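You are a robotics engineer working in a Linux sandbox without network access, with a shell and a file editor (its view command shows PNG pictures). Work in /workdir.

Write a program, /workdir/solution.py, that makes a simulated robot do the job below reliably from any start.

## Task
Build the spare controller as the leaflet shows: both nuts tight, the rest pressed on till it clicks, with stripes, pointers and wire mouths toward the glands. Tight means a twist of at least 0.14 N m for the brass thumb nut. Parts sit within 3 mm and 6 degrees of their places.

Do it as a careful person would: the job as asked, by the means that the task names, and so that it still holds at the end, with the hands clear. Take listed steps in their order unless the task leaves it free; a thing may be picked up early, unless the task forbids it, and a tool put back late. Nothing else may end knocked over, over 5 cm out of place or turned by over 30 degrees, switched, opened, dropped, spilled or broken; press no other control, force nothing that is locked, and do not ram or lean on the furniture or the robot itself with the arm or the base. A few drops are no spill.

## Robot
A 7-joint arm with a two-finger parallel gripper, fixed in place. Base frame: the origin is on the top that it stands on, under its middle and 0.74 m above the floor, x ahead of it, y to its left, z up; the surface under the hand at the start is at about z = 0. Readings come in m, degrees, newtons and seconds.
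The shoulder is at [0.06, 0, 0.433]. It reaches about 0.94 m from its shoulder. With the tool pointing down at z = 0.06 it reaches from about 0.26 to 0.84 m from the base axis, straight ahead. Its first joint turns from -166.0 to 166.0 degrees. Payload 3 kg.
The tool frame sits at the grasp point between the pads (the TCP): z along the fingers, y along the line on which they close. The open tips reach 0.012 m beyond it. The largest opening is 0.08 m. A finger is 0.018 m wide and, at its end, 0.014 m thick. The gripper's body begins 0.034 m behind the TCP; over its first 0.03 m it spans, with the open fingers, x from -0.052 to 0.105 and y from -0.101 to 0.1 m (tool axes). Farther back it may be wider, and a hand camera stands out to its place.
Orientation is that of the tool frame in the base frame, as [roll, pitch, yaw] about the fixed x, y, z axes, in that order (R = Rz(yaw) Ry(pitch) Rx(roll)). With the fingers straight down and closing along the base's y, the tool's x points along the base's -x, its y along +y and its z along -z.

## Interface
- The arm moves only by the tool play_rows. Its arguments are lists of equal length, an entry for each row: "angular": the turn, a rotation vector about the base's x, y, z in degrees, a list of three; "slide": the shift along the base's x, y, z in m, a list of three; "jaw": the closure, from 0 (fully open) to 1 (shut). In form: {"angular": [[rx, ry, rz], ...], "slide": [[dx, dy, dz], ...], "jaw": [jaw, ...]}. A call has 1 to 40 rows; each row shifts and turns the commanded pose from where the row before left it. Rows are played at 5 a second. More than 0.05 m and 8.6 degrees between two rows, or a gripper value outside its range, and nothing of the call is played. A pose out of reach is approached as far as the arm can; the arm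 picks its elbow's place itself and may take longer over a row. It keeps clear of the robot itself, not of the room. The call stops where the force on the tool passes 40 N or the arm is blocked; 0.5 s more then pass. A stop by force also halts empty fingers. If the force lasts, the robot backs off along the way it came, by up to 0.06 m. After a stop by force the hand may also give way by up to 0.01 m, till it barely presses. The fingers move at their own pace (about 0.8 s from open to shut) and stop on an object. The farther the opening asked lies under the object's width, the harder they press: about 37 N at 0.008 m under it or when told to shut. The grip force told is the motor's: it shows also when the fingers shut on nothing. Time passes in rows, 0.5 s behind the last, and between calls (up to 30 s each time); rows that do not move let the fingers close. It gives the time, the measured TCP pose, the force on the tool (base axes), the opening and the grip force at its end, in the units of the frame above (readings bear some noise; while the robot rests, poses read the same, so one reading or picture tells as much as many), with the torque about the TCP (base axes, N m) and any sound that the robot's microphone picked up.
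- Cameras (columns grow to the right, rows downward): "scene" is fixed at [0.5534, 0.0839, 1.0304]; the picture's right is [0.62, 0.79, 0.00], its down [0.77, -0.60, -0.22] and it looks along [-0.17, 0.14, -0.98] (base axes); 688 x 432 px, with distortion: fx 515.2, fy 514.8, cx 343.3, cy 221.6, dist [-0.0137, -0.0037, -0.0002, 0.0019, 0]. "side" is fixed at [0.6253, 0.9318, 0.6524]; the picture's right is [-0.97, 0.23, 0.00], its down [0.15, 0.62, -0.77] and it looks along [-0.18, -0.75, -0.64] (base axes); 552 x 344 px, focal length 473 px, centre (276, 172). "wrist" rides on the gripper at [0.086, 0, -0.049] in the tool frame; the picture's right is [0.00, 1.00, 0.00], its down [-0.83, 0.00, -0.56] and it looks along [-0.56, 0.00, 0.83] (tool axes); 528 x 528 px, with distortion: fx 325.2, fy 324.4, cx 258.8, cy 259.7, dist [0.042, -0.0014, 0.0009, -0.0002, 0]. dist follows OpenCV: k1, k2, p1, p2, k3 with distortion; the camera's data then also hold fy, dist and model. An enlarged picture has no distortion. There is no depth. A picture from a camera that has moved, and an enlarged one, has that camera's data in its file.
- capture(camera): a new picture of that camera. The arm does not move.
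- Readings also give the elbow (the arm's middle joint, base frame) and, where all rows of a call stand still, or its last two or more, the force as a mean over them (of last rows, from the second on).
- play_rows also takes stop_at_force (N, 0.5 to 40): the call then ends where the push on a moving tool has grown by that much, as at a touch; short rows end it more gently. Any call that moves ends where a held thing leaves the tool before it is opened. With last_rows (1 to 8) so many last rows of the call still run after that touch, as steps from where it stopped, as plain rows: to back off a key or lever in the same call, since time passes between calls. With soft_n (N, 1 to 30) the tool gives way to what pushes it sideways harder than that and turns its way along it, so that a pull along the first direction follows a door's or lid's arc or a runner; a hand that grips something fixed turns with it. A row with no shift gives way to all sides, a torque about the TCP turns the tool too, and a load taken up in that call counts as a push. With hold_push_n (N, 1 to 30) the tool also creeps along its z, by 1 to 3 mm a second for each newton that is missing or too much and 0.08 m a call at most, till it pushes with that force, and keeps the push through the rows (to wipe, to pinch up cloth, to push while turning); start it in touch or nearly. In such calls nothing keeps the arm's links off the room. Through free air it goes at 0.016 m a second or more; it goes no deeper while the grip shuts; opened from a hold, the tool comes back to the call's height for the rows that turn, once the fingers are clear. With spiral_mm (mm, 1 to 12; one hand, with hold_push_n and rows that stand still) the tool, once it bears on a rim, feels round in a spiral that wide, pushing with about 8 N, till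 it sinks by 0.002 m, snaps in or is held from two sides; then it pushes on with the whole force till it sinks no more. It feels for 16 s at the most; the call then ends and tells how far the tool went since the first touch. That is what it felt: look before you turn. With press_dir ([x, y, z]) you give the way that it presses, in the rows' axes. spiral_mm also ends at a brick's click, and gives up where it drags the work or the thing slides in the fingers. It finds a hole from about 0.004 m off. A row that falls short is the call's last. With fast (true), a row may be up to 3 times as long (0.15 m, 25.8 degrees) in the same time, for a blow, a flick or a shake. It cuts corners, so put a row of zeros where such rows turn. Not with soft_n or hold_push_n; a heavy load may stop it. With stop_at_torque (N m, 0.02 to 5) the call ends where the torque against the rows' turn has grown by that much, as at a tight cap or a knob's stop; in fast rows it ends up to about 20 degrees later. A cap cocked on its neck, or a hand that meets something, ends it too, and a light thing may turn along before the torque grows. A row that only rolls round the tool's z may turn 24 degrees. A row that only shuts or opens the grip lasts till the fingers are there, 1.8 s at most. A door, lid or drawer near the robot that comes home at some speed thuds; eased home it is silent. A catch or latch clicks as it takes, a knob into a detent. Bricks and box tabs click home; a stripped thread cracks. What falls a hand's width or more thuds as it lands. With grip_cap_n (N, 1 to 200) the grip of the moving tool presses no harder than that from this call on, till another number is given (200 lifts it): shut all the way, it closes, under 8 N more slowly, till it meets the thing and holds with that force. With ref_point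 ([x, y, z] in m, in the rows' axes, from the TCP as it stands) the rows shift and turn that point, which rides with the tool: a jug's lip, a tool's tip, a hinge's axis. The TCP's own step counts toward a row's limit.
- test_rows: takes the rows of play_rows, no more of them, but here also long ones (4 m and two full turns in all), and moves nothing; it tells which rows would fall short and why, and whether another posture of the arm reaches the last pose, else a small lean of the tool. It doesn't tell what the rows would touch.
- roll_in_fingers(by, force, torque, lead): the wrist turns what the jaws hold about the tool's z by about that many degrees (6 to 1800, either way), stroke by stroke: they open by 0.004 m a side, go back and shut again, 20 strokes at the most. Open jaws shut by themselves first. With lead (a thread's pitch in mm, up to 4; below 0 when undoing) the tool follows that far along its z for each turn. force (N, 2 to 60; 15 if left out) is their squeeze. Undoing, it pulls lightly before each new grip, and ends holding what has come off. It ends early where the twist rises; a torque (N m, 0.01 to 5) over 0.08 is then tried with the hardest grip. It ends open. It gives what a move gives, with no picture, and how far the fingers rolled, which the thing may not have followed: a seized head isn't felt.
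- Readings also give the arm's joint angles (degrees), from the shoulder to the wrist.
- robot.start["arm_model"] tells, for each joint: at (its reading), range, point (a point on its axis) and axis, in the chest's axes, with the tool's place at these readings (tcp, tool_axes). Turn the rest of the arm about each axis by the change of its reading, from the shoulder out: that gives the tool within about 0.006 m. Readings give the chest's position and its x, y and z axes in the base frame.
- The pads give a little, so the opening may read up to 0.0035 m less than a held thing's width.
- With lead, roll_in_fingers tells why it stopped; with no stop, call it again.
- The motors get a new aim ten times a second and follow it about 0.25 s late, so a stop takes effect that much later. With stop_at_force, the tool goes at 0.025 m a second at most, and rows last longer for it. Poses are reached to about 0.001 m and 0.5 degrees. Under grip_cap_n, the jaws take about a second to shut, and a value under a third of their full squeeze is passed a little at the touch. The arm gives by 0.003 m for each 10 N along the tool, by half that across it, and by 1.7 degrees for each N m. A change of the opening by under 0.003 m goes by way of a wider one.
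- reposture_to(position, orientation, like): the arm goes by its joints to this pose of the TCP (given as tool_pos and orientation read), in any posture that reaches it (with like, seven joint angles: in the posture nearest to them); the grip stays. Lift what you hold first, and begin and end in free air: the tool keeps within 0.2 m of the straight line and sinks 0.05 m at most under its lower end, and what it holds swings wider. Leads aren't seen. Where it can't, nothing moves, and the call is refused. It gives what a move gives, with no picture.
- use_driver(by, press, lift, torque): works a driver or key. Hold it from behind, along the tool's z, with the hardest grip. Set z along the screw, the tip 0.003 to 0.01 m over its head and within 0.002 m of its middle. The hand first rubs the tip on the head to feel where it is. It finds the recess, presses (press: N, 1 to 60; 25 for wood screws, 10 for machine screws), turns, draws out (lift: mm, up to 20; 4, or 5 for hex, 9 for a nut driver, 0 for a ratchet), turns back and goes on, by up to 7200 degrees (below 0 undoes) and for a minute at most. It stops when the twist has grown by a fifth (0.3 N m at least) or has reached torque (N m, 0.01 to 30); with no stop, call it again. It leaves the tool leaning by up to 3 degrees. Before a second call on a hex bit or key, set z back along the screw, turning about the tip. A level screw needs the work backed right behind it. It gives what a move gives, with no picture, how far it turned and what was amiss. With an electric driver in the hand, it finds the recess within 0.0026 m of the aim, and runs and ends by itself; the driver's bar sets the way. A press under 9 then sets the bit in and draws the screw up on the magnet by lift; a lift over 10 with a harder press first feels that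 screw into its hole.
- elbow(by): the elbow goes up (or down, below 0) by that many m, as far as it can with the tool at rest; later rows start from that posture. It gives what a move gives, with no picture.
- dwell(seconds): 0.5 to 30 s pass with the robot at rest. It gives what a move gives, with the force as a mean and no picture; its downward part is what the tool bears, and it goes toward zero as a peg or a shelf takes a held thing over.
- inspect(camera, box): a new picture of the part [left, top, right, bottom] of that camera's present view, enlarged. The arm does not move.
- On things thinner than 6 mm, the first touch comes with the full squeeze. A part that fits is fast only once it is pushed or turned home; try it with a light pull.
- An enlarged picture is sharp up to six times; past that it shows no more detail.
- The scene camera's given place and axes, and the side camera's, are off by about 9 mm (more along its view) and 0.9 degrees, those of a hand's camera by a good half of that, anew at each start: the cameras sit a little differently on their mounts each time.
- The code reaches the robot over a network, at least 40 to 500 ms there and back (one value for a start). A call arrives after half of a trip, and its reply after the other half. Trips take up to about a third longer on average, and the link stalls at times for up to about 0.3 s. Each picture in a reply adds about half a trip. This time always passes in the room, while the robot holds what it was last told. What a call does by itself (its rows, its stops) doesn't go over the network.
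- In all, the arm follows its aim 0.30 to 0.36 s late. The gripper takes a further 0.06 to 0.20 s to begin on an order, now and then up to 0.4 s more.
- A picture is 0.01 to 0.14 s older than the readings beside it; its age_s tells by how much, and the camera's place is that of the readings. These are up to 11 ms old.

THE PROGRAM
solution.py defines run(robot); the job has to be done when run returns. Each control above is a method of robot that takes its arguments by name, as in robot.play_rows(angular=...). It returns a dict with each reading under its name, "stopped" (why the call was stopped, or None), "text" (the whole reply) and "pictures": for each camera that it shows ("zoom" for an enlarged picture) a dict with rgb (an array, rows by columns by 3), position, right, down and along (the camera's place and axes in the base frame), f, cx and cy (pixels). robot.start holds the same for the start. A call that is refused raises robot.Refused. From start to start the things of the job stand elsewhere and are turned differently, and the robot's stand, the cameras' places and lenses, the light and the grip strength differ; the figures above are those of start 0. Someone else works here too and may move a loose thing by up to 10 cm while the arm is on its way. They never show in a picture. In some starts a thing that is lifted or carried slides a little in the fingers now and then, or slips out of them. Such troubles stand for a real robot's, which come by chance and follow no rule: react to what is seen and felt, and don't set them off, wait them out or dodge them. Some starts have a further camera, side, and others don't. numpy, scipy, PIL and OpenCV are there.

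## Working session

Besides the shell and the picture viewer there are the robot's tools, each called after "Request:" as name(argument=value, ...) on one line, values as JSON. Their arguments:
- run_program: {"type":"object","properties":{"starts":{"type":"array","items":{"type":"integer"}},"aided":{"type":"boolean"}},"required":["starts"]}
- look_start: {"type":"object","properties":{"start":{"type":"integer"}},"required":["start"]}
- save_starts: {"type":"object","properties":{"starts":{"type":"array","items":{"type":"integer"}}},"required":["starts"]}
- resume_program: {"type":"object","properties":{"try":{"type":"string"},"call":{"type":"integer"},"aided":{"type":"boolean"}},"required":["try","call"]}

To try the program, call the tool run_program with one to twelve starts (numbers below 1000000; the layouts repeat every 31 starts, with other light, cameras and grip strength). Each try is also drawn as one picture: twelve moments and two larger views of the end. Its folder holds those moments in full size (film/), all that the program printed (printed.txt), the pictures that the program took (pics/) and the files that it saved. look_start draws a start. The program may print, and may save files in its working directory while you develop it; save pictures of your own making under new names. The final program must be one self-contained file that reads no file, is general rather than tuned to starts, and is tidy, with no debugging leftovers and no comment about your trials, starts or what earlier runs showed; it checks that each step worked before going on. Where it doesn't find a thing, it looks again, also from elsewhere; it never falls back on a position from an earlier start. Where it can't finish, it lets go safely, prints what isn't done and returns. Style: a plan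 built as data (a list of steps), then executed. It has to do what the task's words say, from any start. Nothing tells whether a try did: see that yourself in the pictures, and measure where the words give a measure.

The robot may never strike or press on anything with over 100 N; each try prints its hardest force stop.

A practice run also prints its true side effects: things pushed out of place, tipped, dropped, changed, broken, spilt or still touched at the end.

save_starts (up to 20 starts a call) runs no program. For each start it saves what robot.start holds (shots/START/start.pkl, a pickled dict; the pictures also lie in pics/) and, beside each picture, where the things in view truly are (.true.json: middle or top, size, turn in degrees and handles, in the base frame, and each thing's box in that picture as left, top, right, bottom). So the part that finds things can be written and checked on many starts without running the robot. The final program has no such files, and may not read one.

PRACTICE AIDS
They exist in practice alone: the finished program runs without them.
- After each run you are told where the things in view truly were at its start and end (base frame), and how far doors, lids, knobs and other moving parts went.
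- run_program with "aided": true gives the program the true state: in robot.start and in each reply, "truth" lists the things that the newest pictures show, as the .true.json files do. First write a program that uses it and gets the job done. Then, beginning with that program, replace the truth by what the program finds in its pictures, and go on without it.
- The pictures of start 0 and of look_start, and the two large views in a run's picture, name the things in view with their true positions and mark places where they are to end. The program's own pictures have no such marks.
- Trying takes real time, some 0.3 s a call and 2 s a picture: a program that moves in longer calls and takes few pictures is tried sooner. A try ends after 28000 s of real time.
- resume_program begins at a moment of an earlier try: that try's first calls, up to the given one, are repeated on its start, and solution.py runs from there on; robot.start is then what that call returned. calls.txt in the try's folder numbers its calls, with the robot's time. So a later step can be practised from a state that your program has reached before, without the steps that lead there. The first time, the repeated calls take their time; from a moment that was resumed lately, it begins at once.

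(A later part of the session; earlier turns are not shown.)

View /workdir/pics/a.png

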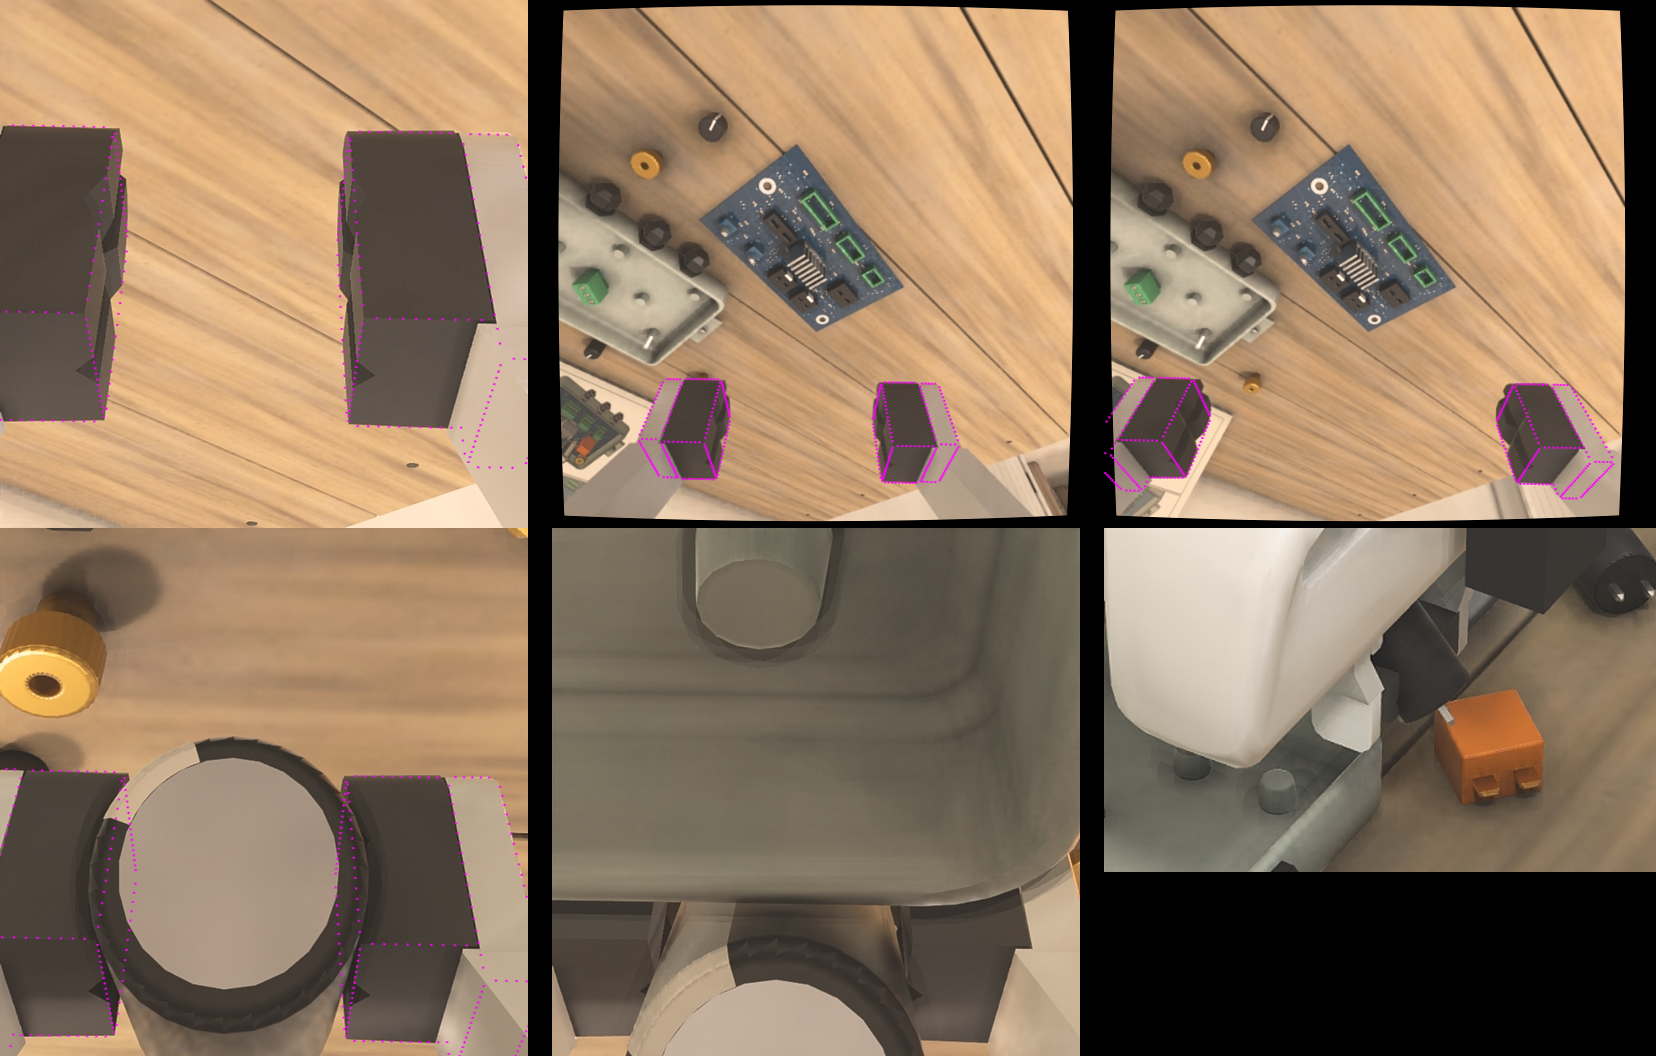

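```bash
cd /workdir; ls; ls src dev runs; cat src/01_geom.py; cat src/03_view.py
```

```text
dev
mk
pics
runs
shots
solution.py
src
start0
tab.py
dev:
M0.npy
M0t.npy
ba.py
m1.py
m2.py
m3.py
m4.py
mont.py
mount0.npy
o1.py
tools.py
x0.py
x1.py

runs:
003_start11
004_start50
005_start0
006_start0
007_start0
008_start0
009_start0
010_start0

src:
01_geom.py
03_view.py
import itertools

import cv2
import numpy as np
from scipy.spatial.transform import Rotation

# ---------------------------------------------------------------- geometry
# Lengths are in mm and angles in degrees. A pose is a 4 x 4 matrix.

X, Y, Z = np.eye(3)


def unit(v):
    return v / np.maximum(np.linalg.norm(v, axis=-1, keepdims=True), 1e-12)


def shift(*xyz):
    pose = np.eye(4)
    pose[:3, 3] = np.hstack(xyz)
    return pose


def turn(rotvec):
    pose = np.eye(4)
    pose[:3, :3] = cv2.Rodrigues(np.radians(np.asarray(rotvec, float)))[0]
    return pose


def inverse(pose):
    return np.linalg.inv(pose)


def apply(pose, points):
    return np.asarray(points) @ pose[:3, :3].T + pose[:3, 3]


def nudged(pose, twist):
    """The pose shifted by twist[:3] and turned about its own origin by twist[3:]."""
    moved = turn(twist[3:]) @ pose
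    moved[:3, 3] = pose[:3, 3] + twist[:3]
    return moved


def twist_between(a, b):
    """The twist with which nudged() takes pose a to pose b."""
    rotvec = Rotation.from_matrix(b[:3, :3] @ a[:3, :3].T).as_rotvec(degrees=True)
    return np.r_[b[:3, 3] - a[:3, 3], rotvec]


def gap(a, b):
    """The distance and the angle between two poses."""
    twist = twist_between(a, b)
    return np.linalg.norm(twist[:3]), np.linalg.norm(twist[3:])


def angle(u, v):
    return np.degrees(np.arccos(np.clip(unit(u) @ unit(v), -1, 1)))


def heading(v):
    return np.degrees(np.arctan2(v[1], v[0]))


def flat(x, y, yaw, z=0.0):
    return shift(x, y, z) @ turn(Z * yaw)


class Solid:
    """A convex prism: an anticlockwise outline drawn from z0 to z1, then placed."""

    def __init__(self, outline, z0, z1, paint, place=None, taper=1.0, bevel=0.0):
        outline = np.asarray(outline, float)
        count, middle = len(outline), outline.mean(0)
        low = np.c_[outline, np.full(count, z0)]
        high = np.c_[middle + (outline - middle) * taper, np.full(count, z1)]
        self.corners = apply(np.eye(4) if place is None else place, np.r_[low, high])
        self.paint, self.bevel = paint, bevel
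        ring = [(i, (i + 1) % count) for i in range(count)]
        self.faces = [[i, j, j + count, i + count] for i, j in ring]
        self.faces += [list(range(count))[::-1], list(range(count, 2 * count))]
        a, b, c = (self.corners[[face[k] for face in self.faces]] for k in range(3))
        self.normals = unit(np.cross(b - a, c - b))
        self.offsets = (self.normals * a).sum(1)
        # Each edge: its two corners, then the two faces that meet in it.
        self.edges = np.array([edge for i, j in ring for edge in (
            (i, j, i, count), (i + count, j + count, i, count + 1), (j, j + count, i, j))])


def oblong(x, y, width, depth, radius=0.0):
    signs = np.array([(1, 1), (-1, 1), (-1, -1), (1, -1)])
    corners = (x, y) + signs * (width / 2 - radius, depth / 2 - radius)
    if not radius:
        return corners
    arcs = np.radians(90 * np.arange(4)[:, None] + np.linspace(0, 90, 5))
    return (corners[:, None] + radius * np.stack([np.cos(arcs), np.sin(arcs)], -1)).reshape(-1, 2)


def circle(x, y, diameter, sides=24):
    around = np.radians(np.arange(sides) * 360 / sides)
    return (x, y) + diameter / 2 * np.c_[np.cos(around), np.sin(around)]


def block(x, y, width, depth, z0, z1, paint, **more):
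    return Solid(oblong(x, y, width, depth), z0, z1, paint, **more)


def post(x, y, diameter, z0, z1, paint, sides=24, **more):
    return Solid(circle(x, y, diameter, sides), z0, z1, paint, **more)


def mark(outline, z, paint, place=None):
    """A flat patch on a face."""
    return Solid(outline, z - 0.01, z + 0.03, paint, place)


class Shape:
    """A thing made of solids, with sample points along its edges."""

    def __init__(self, solids, spacing=1.0):
        self.solids = solids
        most = max(len(s.offsets) for s in solids)
        filled = [np.arange(most) % len(s.offsets) for s in solids]
        self.normals = np.array([s.normals[k] for s, k in zip(solids, filled)])
        self.offsets = np.array([s.offsets[k] for s, k in zip(solids, filled)])
        self.corners = np.concatenate([s.corners for s in solids])
        self.middle = (self.corners.min(0) + self.corners.max(0)) / 2
        self.radius = np.linalg.norm(self.corners - self.middle, axis=1).max()
        self.ends = np.concatenate([s.corners[s.edges[:, :2]] for s in solids])
        sides = np.concatenate([s.normals[s.edges[:, 2:]] for s in solids])
        bevels = np.concatenate([np.full(len(s.edges), s.bevel) for s in solids])
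        lengths = np.linalg.norm(self.ends[:, 1] - self.ends[:, 0], axis=1)
        counts = np.diff(np.round(np.r_[0, np.cumsum(lengths * (lengths > 0.1))] / spacing)).astype(int)
        self.edge_of = np.repeat(np.arange(len(counts)), counts)
        self.part_way = np.concatenate([(np.arange(n) + 1) / (n + 1) for n in counts])
        a, b = self.ends[self.edge_of].transpose(1, 0, 2)
        self.points = a + (b - a) * self.part_way[:, None]
        self.tangents = unit(b - a)
        self.sides, self.bevels = sides[self.edge_of], bevels[self.edge_of]
        self.sharp = (self.sides[:, 0] * self.sides[:, 1]).sum(1) < 0.8

    def hides(self, points, eye):
        """Which of the points (in the shape's frame) it hides from the eye."""
        hidden = np.zeros(len(points), bool)
        rays = eye - points
        for solid in self.solids:
            room = solid.offsets - points @ solid.normals.T
            rate = rays @ solid.normals.T
            reached = room / np.where(np.abs(rate) < 1e-9, 1e-9, rate)
            enter = np.where(rate <= -1e-9, reached, 0).max(1)
            leave = np.where(rate > -1e-9, reached, 1).min(1)
            hidden |= (leave - enter) * np.linalg.norm(rays, axis=1) > 0.02
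        return hidden

    def edges_seen(self, eye):
        """The visible edge samples: their numbers, places and outward ways across the view."""
        sight = unit(eye - self.points)
        facing = np.einsum("nkj,nj->nk", self.sides, sight) > 0
        outline = facing[:, 0] != facing[:, 1]
        across = np.cross(self.tangents, sight)
        seen = (outline | facing.all(1) & self.sharp) & (np.linalg.norm(across, axis=1) > 0.25)
        seen = np.flatnonzero(seen)
        outward = self.sides[seen].sum(1)
        across = unit(across[seen])
        across *= np.where((across * outward).sum(1) < 0, -1, 1)[:, None]
        points = self.points[seen]
        clear = ~self.hides(points + 0.12 * unit(outward), eye)
        rounding = np.where(outline[seen, None], across, unit(outward)) - outward
        points = points + (self.bevels * self.sharp)[seen, None] * rounding
        return seen[clear], points[clear], across[clear]

    def distance(self, points):
        """A lower bound of each point's distance from the shape (in its frame)."""
        return np.min([(points @ s.normals.T - s.offsets).max(-1) for s in self.solids], axis=0)


# ---------------------------------------------------------------- pictures and edge fitting

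def camera_pose(picture):
    pose = shift(1000 * np.asarray(picture["position"]))
    axes = np.stack([picture[name] for name in ("right", "down", "along")], 1)
    pose[:3, :3] = Rotation.from_matrix(axes).as_matrix()
    return pose


class View:
    """One picture without distortion, from a camera on that mount of the tool."""

    def __init__(self, picture, tool, mount):
        self.rgb, self.focus = picture["rgb"], float(picture["f"])
        self.centre = np.array([picture["cx"], picture["cy"]], float)
        if "dist" in picture:
            ideal = np.array([[self.focus, 0, self.centre[0]], [0, self.focus, self.centre[1]], Z])
            real = ideal.copy()
            real[1, 1] = picture.get("fy", self.focus)
            self.rgb = cv2.undistort(self.rgb, real, np.asarray(picture["dist"], float), None, ideal)
        self.tool, self.pose = tool, tool @ mount
        self.size = np.array(self.rgb.shape[1::-1])
        self.blurs = {}

    @property
    def eye(self):
        return self.pose[:3, 3]

    def project(self, points):
        seen = (points - self.eye) @ self.pose[:3, :3]
        return self.centre + self.focus * seen[..., :2] / np.maximum(seen[..., 2:], 1.0)

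    def rays(self, pixels):
        pixels = (np.asarray(pixels, float) - self.centre) / self.focus
        return unit(np.concatenate([pixels, np.ones_like(pixels[..., :1])], -1) @ self.pose[:3, :3].T)

    def on_level(self, pixels, z):
        rays = self.rays(pixels)
        return self.eye + rays * (z - self.eye[2]) / np.minimum(rays[..., 2:], -1e-3)

    def shows(self, points, border=3):
        pixels = self.project(points)
        return ((pixels > border) & (pixels < self.size - 1 - border)).all(-1)

    def scale(self, point):
        """Pixels for each mm at that point."""
        return self.focus / max((point - self.eye) @ self.pose[:3, 2], 1.0)

    def blurred(self, sigma):
        level = max(0, round(2 * np.log2(max(sigma, 0.1) / 0.7)))
        if level not in self.blurs:
            self.blurs[level] = cv2.GaussianBlur(self.rgb.astype(np.float32), (0, 0), 0.7 * 2 ** (level / 2))
        return self.blurs[level]


def sample(image, pixels):
    """The image's values at a two-dimensional array of pixel places."""
    return cv2.remap(image, pixels.astype(np.float32), None, cv2.INTER_LINEAR, borderMode=cv2.BORDER_REPLICATE)


class EdgeSearch:
    """The colour steps that a view shows beside the edges of a placed shape."""

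    def __init__(self, view, shape, pose, reach, others=()):
        self.view = view
        seen, points, across = shape.edges_seen(apply(inverse(pose), view.eye))
        world = apply(pose, points)
        keep = view.shows(world, 5)
        for other, place in others:
            back = inverse(place)
            keep &= ~other.hides(apply(back, world), apply(back, view.eye))
        self.seen, self.points, world = seen[keep], points[keep], world[keep]
        self.across = across[keep] @ pose[:3, :3].T
        self.levels, self.strength = np.zeros((2, len(world), 1))
        if not len(world):
            return
        scale = view.scale(world.mean(0))
        step = max(reach / 12, 0.7 / scale)
        count = int(np.ceil(reach / step)) + 2
        steps = step * np.arange(-count, count + 1)
        line = world[:, None] + self.across[:, None] * steps[:, None]
        along = (shape.tangents[self.seen] @ pose[:3, :3].T)[:, None] * max(0.3, 1.5 / scale)
        image = view.blurred(0.6 * step * scale)
        colours = sum(sample(image, view.project(line + k * along)) for k in (-1, 0, 1)) / 3
        rise = np.linalg.norm(colours[:, 2:] - colours[:, :-2], axis=2)
        contrast = (rise / (colours[:, 1:-1].mean(2) + 40))[:, 1:-1]
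        before, here, after = rise[:, :-2], rise[:, 1:-1], rise[:, 2:]
        peak = (here > before) & (here >= after) & view.shows(line[:, 2:-2])
        fraction = 0.5 * (before - after) / np.minimum(before - 2 * here + after, -1e-6)
        self.strength = peak * contrast ** 2 / (contrast ** 2 + 0.07 ** 2)
        self.strength *= np.sqrt(contrast / (contrast + 0.3))
        self.levels = (world * self.across).sum(1)[:, None] + steps[2:-2] + step * fraction * peak

    def match(self, world, width):
        """For each sample at its present place: the way to the best step, and its weight."""
        misses = self.levels - (world * self.across).sum(1)[:, None]
        weights = self.strength / (1 + (misses / width) ** 2) ** 2
        best = np.arange(len(world)), weights.argmax(1)
        return misses[best], weights[best]

    def slopes(self, world, origin):
        """How the samples move across their edges under a twist about the origin."""
        return np.c_[self.across, np.radians(np.cross(world - origin, self.across))]


def fit_edges(shape, pose, views, reaches, spread=(5, 5, 5, 20, 20, 20), axes=None, others=()):
    """Refine a pose on the views' edges, within the spread (along the axes) of the guess.

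    Returns the pose and the mean support of its edges."""
    axes = np.kron(np.eye(2), np.eye(3) if axes is None else axes)
    prior = axes @ np.diag(np.asarray(spread, float) ** -2) @ axes.T
    guess, support = pose, 0.0
    for reach in reaches:
        searches = [EdgeSearch(view, shape, pose, reach, others) for view in views]
        for width in reach * np.array([0.8, 0.6, 0.45, 0.35, 0.3]):
            normal, pull, supports = prior.copy(), prior @ twist_between(pose, guess), []
            for search in searches:
                world = apply(pose, search.points)
                misses, weights = search.match(world, width)
                slopes = search.slopes(world, pose[:3, 3])
                normal += slopes.T * weights @ slopes / width ** 2
                pull += slopes.T @ (weights * misses) / width ** 2
                supports.append(weights)
            pose = nudged(pose, np.linalg.solve(normal, pull))
        support = np.concatenate(supports).sum() / max(1, sum(map(len, supports)))
    return pose, support
```

```bash
cd /workdir; cat dev/x1.py; cat mk; cat dev/tools.py; cat dev/mont.py; cat tab.py; cat solution.py | tail -60
```

```text
import pickle,time
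np.set_printoptions(precision=2,suppress=True,linewidth=200)
DOWN=turn(Y*180)
class Kin:
    def __init__(s,m):
        s.q0=np.array(m['at']); s.lo,s.hi=np.array(m['range']).T
        s.pt=np.array(m['point'])*1000+[0,0,433]; s.ax=unit(np.array(m['axis']))
        s.T=shift(np.array(m['tcp'])*1000+[0,0,433]); s.T[:3,:3]=Rotation.from_matrix(np.array(m['tool_axes']).T).as_matrix()
    def fk(s,q):
        T=np.eye(4);P=[];Ax=[]
        for i in range(7):
            P.append(apply(T,s.pt[i]));Ax.append(T[:3,:3]@s.ax[i])
            T=T@shift(s.pt[i])@turn(s.ax[i]*(q[i]-s.q0[i]))@shift(-s.pt[i])
        return T@s.T,np.array(P),np.array(Ax)
    def ik(s,G):
        best=None
        for q7 in (-160,-45,70):
          q=np.array([heading(G[:3,3]),20,0,120,0,45,q7],float)
          for it in range(60):
            T,P,Ax=s.fk(q); e=twist_between(T,G)*([.001]*3+[.3/57.3]*3)
            J=np.vstack([np.cross(Ax,T[:3,3]-P).T/1000,0.3*Ax.T]); Ji=J.T@np.linalg.inv(J@J.T+1e-4*np.eye(6))
            g=np.zeros(7);g[2]=-0.3*np.radians(q[2]); dq=Ji@e+(np.eye(7)-Ji@J)@g
            q=np.clip(q+np.degrees(dq)*min(1,0.4/max(1e-9,abs(dq).max())),s.lo+3,s.hi-3)
          c=np.linalg.norm(e)*1000+abs(q[2])*0.01+abs(q[4])*0.01
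          if best is None or c<best[0]: best=(c,q)
        return best[1]
AM={'at': [30.2, 3.24, 0.91, 134.49, -0.08, 42.27, 31.18], 'range': [[-164.0, 164.0], [-99.0, 99.0], [-164.0, 164.0], [6.0, 174.0], [-164.0, 164.0], [-33.0, 179.0], [-209.0, 119.0]], 'point': [[0.06, 0.0, 0.0], [0.06, 0.0, 0.0], [0.0755, 0.009, 0.3155], [0.146, 0.0515, 0.3109], [0.4193, 0.2167, 0.0822], [0.4193, 0.2167, 0.0822], [0.4946, 0.2622, -0.0248]], 'axis': [[0.0, 0.0, 1.0], [-0.503, 0.8643, 0.0], [0.0489, 0.0285, 0.9984], [-0.5166, 0.8562, 0.0009], [0.5755, 0.348, -0.74], [-0.5175, 0.8557, 0.0], [0.0, 0.0, -1.0]], 'tcp': [0.4946, 0.2622, -0.1248], 'tool_axes': [[-1.0, 0.0003, 0.0], [0.0003, 1.0, 0.0], [0.0, 0.0, -1.0]]}
class A:
    def __init__(s,robot):
        s.r=robot; s.take(robot.start); s.jaw=1-robot.start['gripper_width']/0.08; s.C=s.T; s.log=[]; s.k=Kin(AM)
    def take(s,r):
        if 'tool_pos' in r:
            s.last=r; s.T=shift(np.array(r['tool_pos'])*1000); s.T[:3,:3]=Rotation.from_euler('xyz',r['orientation'],degrees=True).as_matrix()
        return r
    def show(s,tag,r,G=None):
        extra=[l for l in r['text'].split('\n') if l.split(':')[0] not in('t','tool_pos','orientation','contact_force','ft_torque','gripper_width','grasp_force','joint angles','elbow','chest position','chest axes','stops so far',"joints allow a turn about the tool's z of")]
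        print(tag,r['t'],s.T[:3,3],'' if G is None else twist_between(G,s.T).round(1),'F',r['contact_force'],r['ft_torque'],'w',r['gripper_width'],r['grasp_force'],extra or '')
    def path(s,Gs,w=None,step=30,ang=8,hold=0,tag='mv',**k):
        if w is not None: s.jaw=float(np.clip(1-w/80,0,1))
        rows=[];T=s.C
        for G in Gs:
            d=twist_between(T,G); n=int(max(1,np.ceil(np.linalg.norm(d[:3])/step),np.ceil(np.linalg.norm(d[3:])/ang))); rows+=[d/n]*n; T=G
        rows=np.array(rows+[np.zeros(6)]*hold)
        r=s.take(s.r.play_rows(angular=rows[:,3:].tolist(),slide=(rows[:,:3]/1000).tolist(),jaw=[s.jaw]*len(rows),**k)); s.show(tag,r,G); s.C=s.T if r['stopped'] else G; return r
    def move(s,G,**k): return s.path([G],**k)
    def by(s,*d,**k): return s.path([shift(*d)@s.C],**k)
    def grip(s,w,n=1,**k):
        s.jaw=float(np.clip(1-w/80,0,1)); r=s.take(s.r.play_rows(angular=[[0,0,0]]*n,slide=[[0,0,0]]*n,jaw=[s.jaw]*n,**k)); s.show('grip',r); return r
    def go(s,G):
        q=s.k.ik(G); r=s.take(s.r.reposture_to(position=(G[:3,3]/1000).tolist(),orientation=Rotation.from_matrix(G[:3,:3]).as_euler('xyz',degrees=True).tolist(),like=q.tolist())); s.show('go',r,G); s.C=G
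    def pic(s,tag,box=None,camera='wrist'):
        r=s.r.capture(camera=camera) if box is None else s.r.inspect(camera=camera,box=box)
        p=list(r['pictures'].values())[0]
        s.log.append(dict(tag=tag,pic=p,p=s.T[:3,3]/1000,R=s.T[:3,:3].copy(),w=s.last['gripper_width'],truth=r.get('truth')))
        pickle.dump(s.log,open('log.pkl','wb'))
        for t in r.get('truth') or []:
            if 'centre' in t and np.linalg.norm(np.array(t['centre'])*1000-s.T[:3,3])<35: print('   ',tag,t['name'],apply(inverse(s.T),np.array(t['centre'])*1000),t['centre'],t['yaw'],t['tilt'])
    def hand(s,tag): s.pic(tag,[160,290,360,490])
    def side(s,tag,half=45):
        c=s.r.start['pictures']['side'] if 'side' in s.r.start['pictures'] else None
        P=np.array([0.6253, 0.9318, 0.6524])*1000; R=np.array([[-0.9727,0.2322,0],[0.149,0.624,-0.767],[-0.1781,-0.7461,-0.6416]])
        d=R@(s.T[:3,3]-P); u=276+472.6*d[0]/d[2]; v=172+472.6*d[1]/d[2]; h=472.6*half/d[2]
        s.pic(tag,[int(u-h),int(v-h),int(u+h),int(v+h)],'side')
CASE=flat(548.05,215.68,-134.92)
def at(x,y,z,yaw,tilt=0): return flat(x,y,yaw,z)@turn(Y*tilt)@DOWN
#!/bin/sh
cat src/01_geom.py dev/x1.py - > solution.py
import sys,glob,pickle,os
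sys.path.insert(0,'/workdir/dev')
from mont import mont
def use(g,*pats):
    for f in sorted(glob.glob('/workdir/src/*.py')):
        if not pats or os.path.basename(f)[:2] in pats: exec(compile(open(f).read(),f,'exec'),g)
use(globals(),'01','03')
np.set_printoptions(precision=2,suppress=True,linewidth=200)
def load(r): return pickle.load(open(glob.glob(f'/workdir/runs/{r}*/log.pkl')[0],'rb'))
def draw(view,items,zoom=1,crop=None):
    im=cv2.resize(view.rgb[:,:,::-1],None,fx=zoom,fy=zoom,interpolation=cv2.INTER_CUBIC).copy()
    for shape,pose in items:
        s,p,a=shape.edges_seen(apply(inverse(pose),view.eye))
        for u in (view.project(apply(pose,p))+.5)*zoom-.5:
            if abs(u).max()<5000: cv2.circle(im,tuple(int(round(x*8)) for x in u),4,(255,0,255),-1,cv2.LINE_AA,3)
    if crop:
        shape,pose=items[0]; c=(view.project(apply(pose,shape.middle))*zoom).astype(int); r=int(shape.radius*crop*view.scale(pose[:3,3])*zoom)
        im=cv2.getRectSubPix(im,(2*r,2*r),(float(c[0]),float(c[1])))
    return im
def measure(make,par,free,groups,reaches=(3,2,1.5,1,.7,.5),spacing=1.0,mount=None):
    """groups: list of [pose, views, spread]; fits the named dims"""
    par=dict(par); free=list(free); p0=np.array([par[k] for k in free],float); n=len(free); guess=[g[0] for g in groups]
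    for reach in reaches:
        sh=Shape(make(par),spacing); D=[]
        for k in free:
            s2=Shape(make({**par,k:par[k]+.01}),spacing*50); d=(s2.ends-sh.ends)[sh.edge_of]/.01
            D.append(d[:,0]+(d[:,1]-d[:,0])*sh.part_way[:,None])
        D=np.array(D).reshape(n,-1,3); S=[[EdgeSearch(v,sh,g[0],reach) for v in g[1]] for g in groups]; dp=np.zeros(n); cur=np.array([par[k] for k in free],float)
        nv=sum(len(s) for s in S); off=np.zeros((nv,3))
        for width in reach*np.array([.8,.6,.45,.35,.3]):
            m=n+6*len(groups)+3*nv; N=np.zeros((m,m)); b=np.zeros(m); N[:n,:n]=np.eye(n)/4; b[:n]=(p0-cur-dp)/4; W=[]; vi=0
            for gi,g in enumerate(groups):
                sl=slice(n+6*gi,n+6*gi+6); pr=np.diag(np.array(g[2],float)**-2); N[sl,sl]+=pr; b[sl]+=pr@twist_between(g[0],guess[gi])
                for s in S[gi]:
                    w=apply(g[0],s.points+np.einsum('k,knj->nj',dp,D[:,s.seen]))+off[vi]; mi,we=s.match(w,width)
                    J=np.zeros((len(w),m)); J[:,:n]=np.einsum('knj,nj->nk',D[:,s.seen]@g[0][:3,:3].T,s.across); J[:,sl]=s.slopes(w,g[0][:3,3])
                    o=n+6*len(groups)+3*vi; J[:,o:o+3]=s.across; k=len(w)*.02/width**2+1; N[o:o+3,o:o+3]+=np.eye(3)*k; b[o:o+3]-=off[vi]*k; vi+=1
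                    N+=J.T*we@J/width**2; b+=J.T@(we*mi)/width**2; W.append(we)
            x=np.linalg.solve(N,b); dp+=x[:n]; off+=x[n+6*len(groups):].reshape(-1,3)
            for gi,g in enumerate(groups): g[0]=nudged(g[0],x[n+6*gi:n+6*gi+6])
        for k,d in zip(free,dp): par[k]+=d
    sd=np.sqrt(np.diag(np.linalg.inv(N)))[:n]
    print(' '.join(f"{k}={par[k]:.2f}"+('?' if s>.1 else '') for k,s in zip(free,sd)),'support',np.concatenate(W).mean().round(2))
    for g in groups: print('   pose',g[0][:3,3],Rotation.from_matrix(g[0][:3,:3]).as_euler('xyz',degrees=True))
    return par
def calib(shape,pose,views,mount,reaches=(4,3,2,1.5,1,.7,.5),spread=(20,20,1e-3,1e-3,1e-3,10)):
    guess=pose
    for reach in reaches:
        for v in views: v.pose=v.tool@mount
        S=[EdgeSearch(v,shape,pose,reach) for v in views]
        for width in reach*np.array([.8,.6,.45,.35,.3]):
            N=np.diag(np.r_[spread,[10]*3,[2]*3].astype(float)**-2); b=N@np.r_[twist_between(pose,guess),twist_between(mount,NOM)]; W=[]
            for s in S:
                v=s.view; now=v.tool@mount; w=apply(v.pose@inverse(now)@pose,s.points); mi,we=s.match(w,width)
                J=np.c_[s.slopes(w,pose[:3,3]),-s.slopes(w,v.eye)@np.kron(np.eye(2),v.tool[:3,:3])]
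                N+=J.T*we@J/width**2; b+=J.T@(we*mi)/width**2; W.append(we)
            x=np.linalg.solve(N,b); pose=nudged(pose,x[:6]); mount=nudged(mount,x[6:])
    for v in views: v.pose=v.tool@mount
    print('mount',twist_between(NOM,mount),'pose',pose[:3,3],heading(pose[:3,0]),np.array([w.mean() for w in W]))
    return pose,mount

NOM=shift(86,0,-49)@turn(Y*-34.2)@turn(Z*90)
def TP(l):
    T=shift(l['p']*1000); T[:3,:3]=l['R']; return T
def VW(l,M): return View(l['pic'],TP(l),M)
def G(p): return type('g',(),p)
import pickle,sys,cv2,numpy as np
def mont(ims,out,cols=3,size=None,tags=None):
    o=[]
    for i,im in enumerate(ims):
        im=im.copy()
        if size: im=cv2.resize(im,(size,int(size*im.shape[0]/im.shape[1])),interpolation=cv2.INTER_AREA)
        if tags: cv2.putText(im,str(tags[i]),(4,16),0,0.5,(0,0,255),1)
        o.append(im)
    h=max(i.shape[0] for i in o); w=max(i.shape[1] for i in o)
    o=[cv2.copyMakeBorder(i,0,h-i.shape[0],0,w-i.shape[1],0) for i in o]
    while len(o)%cols: o.append(o[0]*0)
    cv2.imwrite(out,np.vstack([np.hstack(o[i:i+cols]) for i in range(0,len(o),cols)]))
if __name__=='__main__':
    L=pickle.load(open(sys.argv[1]+'/log.pkl','rb'))
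    idx=eval(sys.argv[2]) if len(sys.argv)>2 else range(len(L))
    mont([L[i]['pic']['rgb'][:,:,::-1] for i in idx],'/workdir/pics/a.png',int(sys.argv[3]) if len(sys.argv)>3 else 3,int(sys.argv[4]) if len(sys.argv)>4 else None,[f"{i} {L[i]['tag']}" for i in idx])
import json,glob,pickle
def truth(s):
    out={}
    for c in ['scene','wrist','side']:
        try: d=json.load(open(f'shots/{s}/pics/000_{c}.true.json'))
        except: continue
        for t in d['things']:
            out[(t['name'],tuple(t.get('centre',t.get('top',[0]))))]=t
    return list(out.values())
if __name__=='__main__':
  for s in range(31):
    T=truth(s)
    print('==',s, end=' ')
    print(' | '.join(f"{t['name'].replace(' terminal plug','').replace('control ','').replace('brass thumb ','').replace('capacitor','cap').replace('blade ','').replace(' parts holder','').replace('circuit ','')} {int(t['centre'][0]*1000)},{int(t['centre'][1]*1000)},{int(t['centre'][2]*1000)} y{int(t['yaw'])} t{t['tilt']}" for t in T))
    def __init__(s,robot):
        s.r=robot; s.take(robot.start); s.jaw=1-robot.start['gripper_width']/0.08; s.C=s.T; s.log=[]; s.k=Kin(AM)
    def take(s,r):
        if 'tool_pos' in r:
            s.last=r; s.T=shift(np.array(r['tool_pos'])*1000); s.T[:3,:3]=Rotation.from_euler('xyz',r['orientation'],degrees=True).as_matrix()
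        return r
    def show(s,tag,r,G=None):
        extra=[l for l in r['text'].split('\n') if l.split(':')[0] not in('t','tool_pos','orientation','contact_force','ft_torque','gripper_width','grasp_force','joint angles','elbow','chest position','chest axes','stops so far',"joints allow a turn about the tool's z of")]
        print(tag,r['t'],s.T[:3,3],'' if G is None else twist_between(G,s.T).round(1),'F',r['contact_force'],r['ft_torque'],'w',r['gripper_width'],r['grasp_force'],extra or '')
    def path(s,Gs,w=None,step=30,ang=8,hold=0,tag='mv',**k):
        if w is not None: s.jaw=float(np.clip(1-w/80,0,1))
        rows=[];T=s.C
        for G in Gs:
            d=twist_between(T,G); n=int(max(1,np.ceil(np.linalg.norm(d[:3])/step),np.ceil(np.linalg.norm(d[3:])/ang))); rows+=[d/n]*n; T=G
        rows=np.array(rows+[np.zeros(6)]*hold)
        r=s.take(s.r.play_rows(angular=rows[:,3:].tolist(),slide=(rows[:,:3]/1000).tolist(),jaw=[s.jaw]*len(rows),**k)); s.show(tag,r,G); s.C=s.T if r['stopped'] else G; return r
    def move(s,G,**k): return s.path([G],**k)
    def by(s,*d,**k): return s.path([shift(*d)@s.C],**k)
    def grip(s,w,n=1,**k):
        s.jaw=float(np.clip(1-w/80,0,1)); r=s.take(s.r.play_rows(angular=[[0,0,0]]*n,slide=[[0,0,0]]*n,jaw=[s.jaw]*n,**k)); s.show('grip',r); return r
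    def go(s,G):
        q=s.k.ik(G); r=s.take(s.r.reposture_to(position=(G[:3,3]/1000).tolist(),orientation=Rotation.from_matrix(G[:3,:3]).as_euler('xyz',degrees=True).tolist(),like=q.tolist())); s.show('go',r,G); s.C=G
    def pic(s,tag,box=None,camera='wrist'):
        r=s.r.capture(camera=camera) if box is None else s.r.inspect(camera=camera,box=box)
        p=list(r['pictures'].values())[0]
        s.log.append(dict(tag=tag,pic=p,p=s.T[:3,3]/1000,R=s.T[:3,:3].copy(),w=s.last['gripper_width'],truth=r.get('truth')))
        pickle.dump(s.log,open('log.pkl','wb'))
        for t in r.get('truth') or []:
            if 'centre' in t and np.linalg.norm(np.array(t['centre'])*1000-s.T[:3,3])<35: print('   ',tag,t['name'],apply(inverse(s.T),np.array(t['centre'])*1000),t['centre'],t['yaw'],t['tilt'])
    def hand(s,tag): s.pic(tag,[160,290,360,490])
    def side(s,tag,half=45):
        c=s.r.start['pictures']['side'] if 'side' in s.r.start['pictures'] else None
        P=np.array([0.6253, 0.9318, 0.6524])*1000; R=np.array([[-0.9727,0.2322,0],[0.149,0.624,-0.767],[-0.1781,-0.7461,-0.6416]])
        d=R@(s.T[:3,3]-P); u=276+472.6*d[0]/d[2]; v=172+472.6*d[1]/d[2]; h=472.6*half/d[2]
        s.pic(tag,[int(u-h),int(v-h),int(u+h),int(v+h)],'side')
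CASE=flat(548.05,215.68,-134.92)
def at(x,y,z,yaw,tilt=0): return flat(x,y,yaw,z)@turn(Y*tilt)@DOWN
def run(robot):
    a=A(robot)
    def C(x,y,z,tilt=0): return CASE@at(x,y,z,-90,tilt)
    ax=turn(Z*50)[:3,:3]@[0,-1,0]
    c=np.array([373,-146,11])+ax*1
    G=at(c[0],c[1],13,heading(ax)+180)
    a.go(shift(0,0,80)@G); a.grip(34)
    a.move(G,hold=1)
    a.grip(0,1,grip_cap_n=3)
    a.by(0,0,80); a.hand('held')
    a.go(C(74,-78,90))
    a.move(C(74,-77,42),hold=1)
    for y,z in((-77,33),(-77,29),(-77,25),(-77,21)):
        a.move(C(74,y,z),step=2,hold=1); a.hand('piv')
    a.move(C(74,-76,21),step=2,hold=1); a.hand('piv')
    a.by(0,0,50); a.hand('after'); a.side('s')
    G=at(380,290,60,30)
    a.move(G)
    for i in range(5):
        a.move(nudged(a.C,twist_between(a.T,G))); print(twist_between(G,a.T))
    G=shift(0,0,-10)@G
    a.by(0,0,-10,step=2); print(twist_between(G,a.T))
    for d in (.3,.3,.3,-.3,-.3,-.3,-.3): a.by(d,0,0)
```

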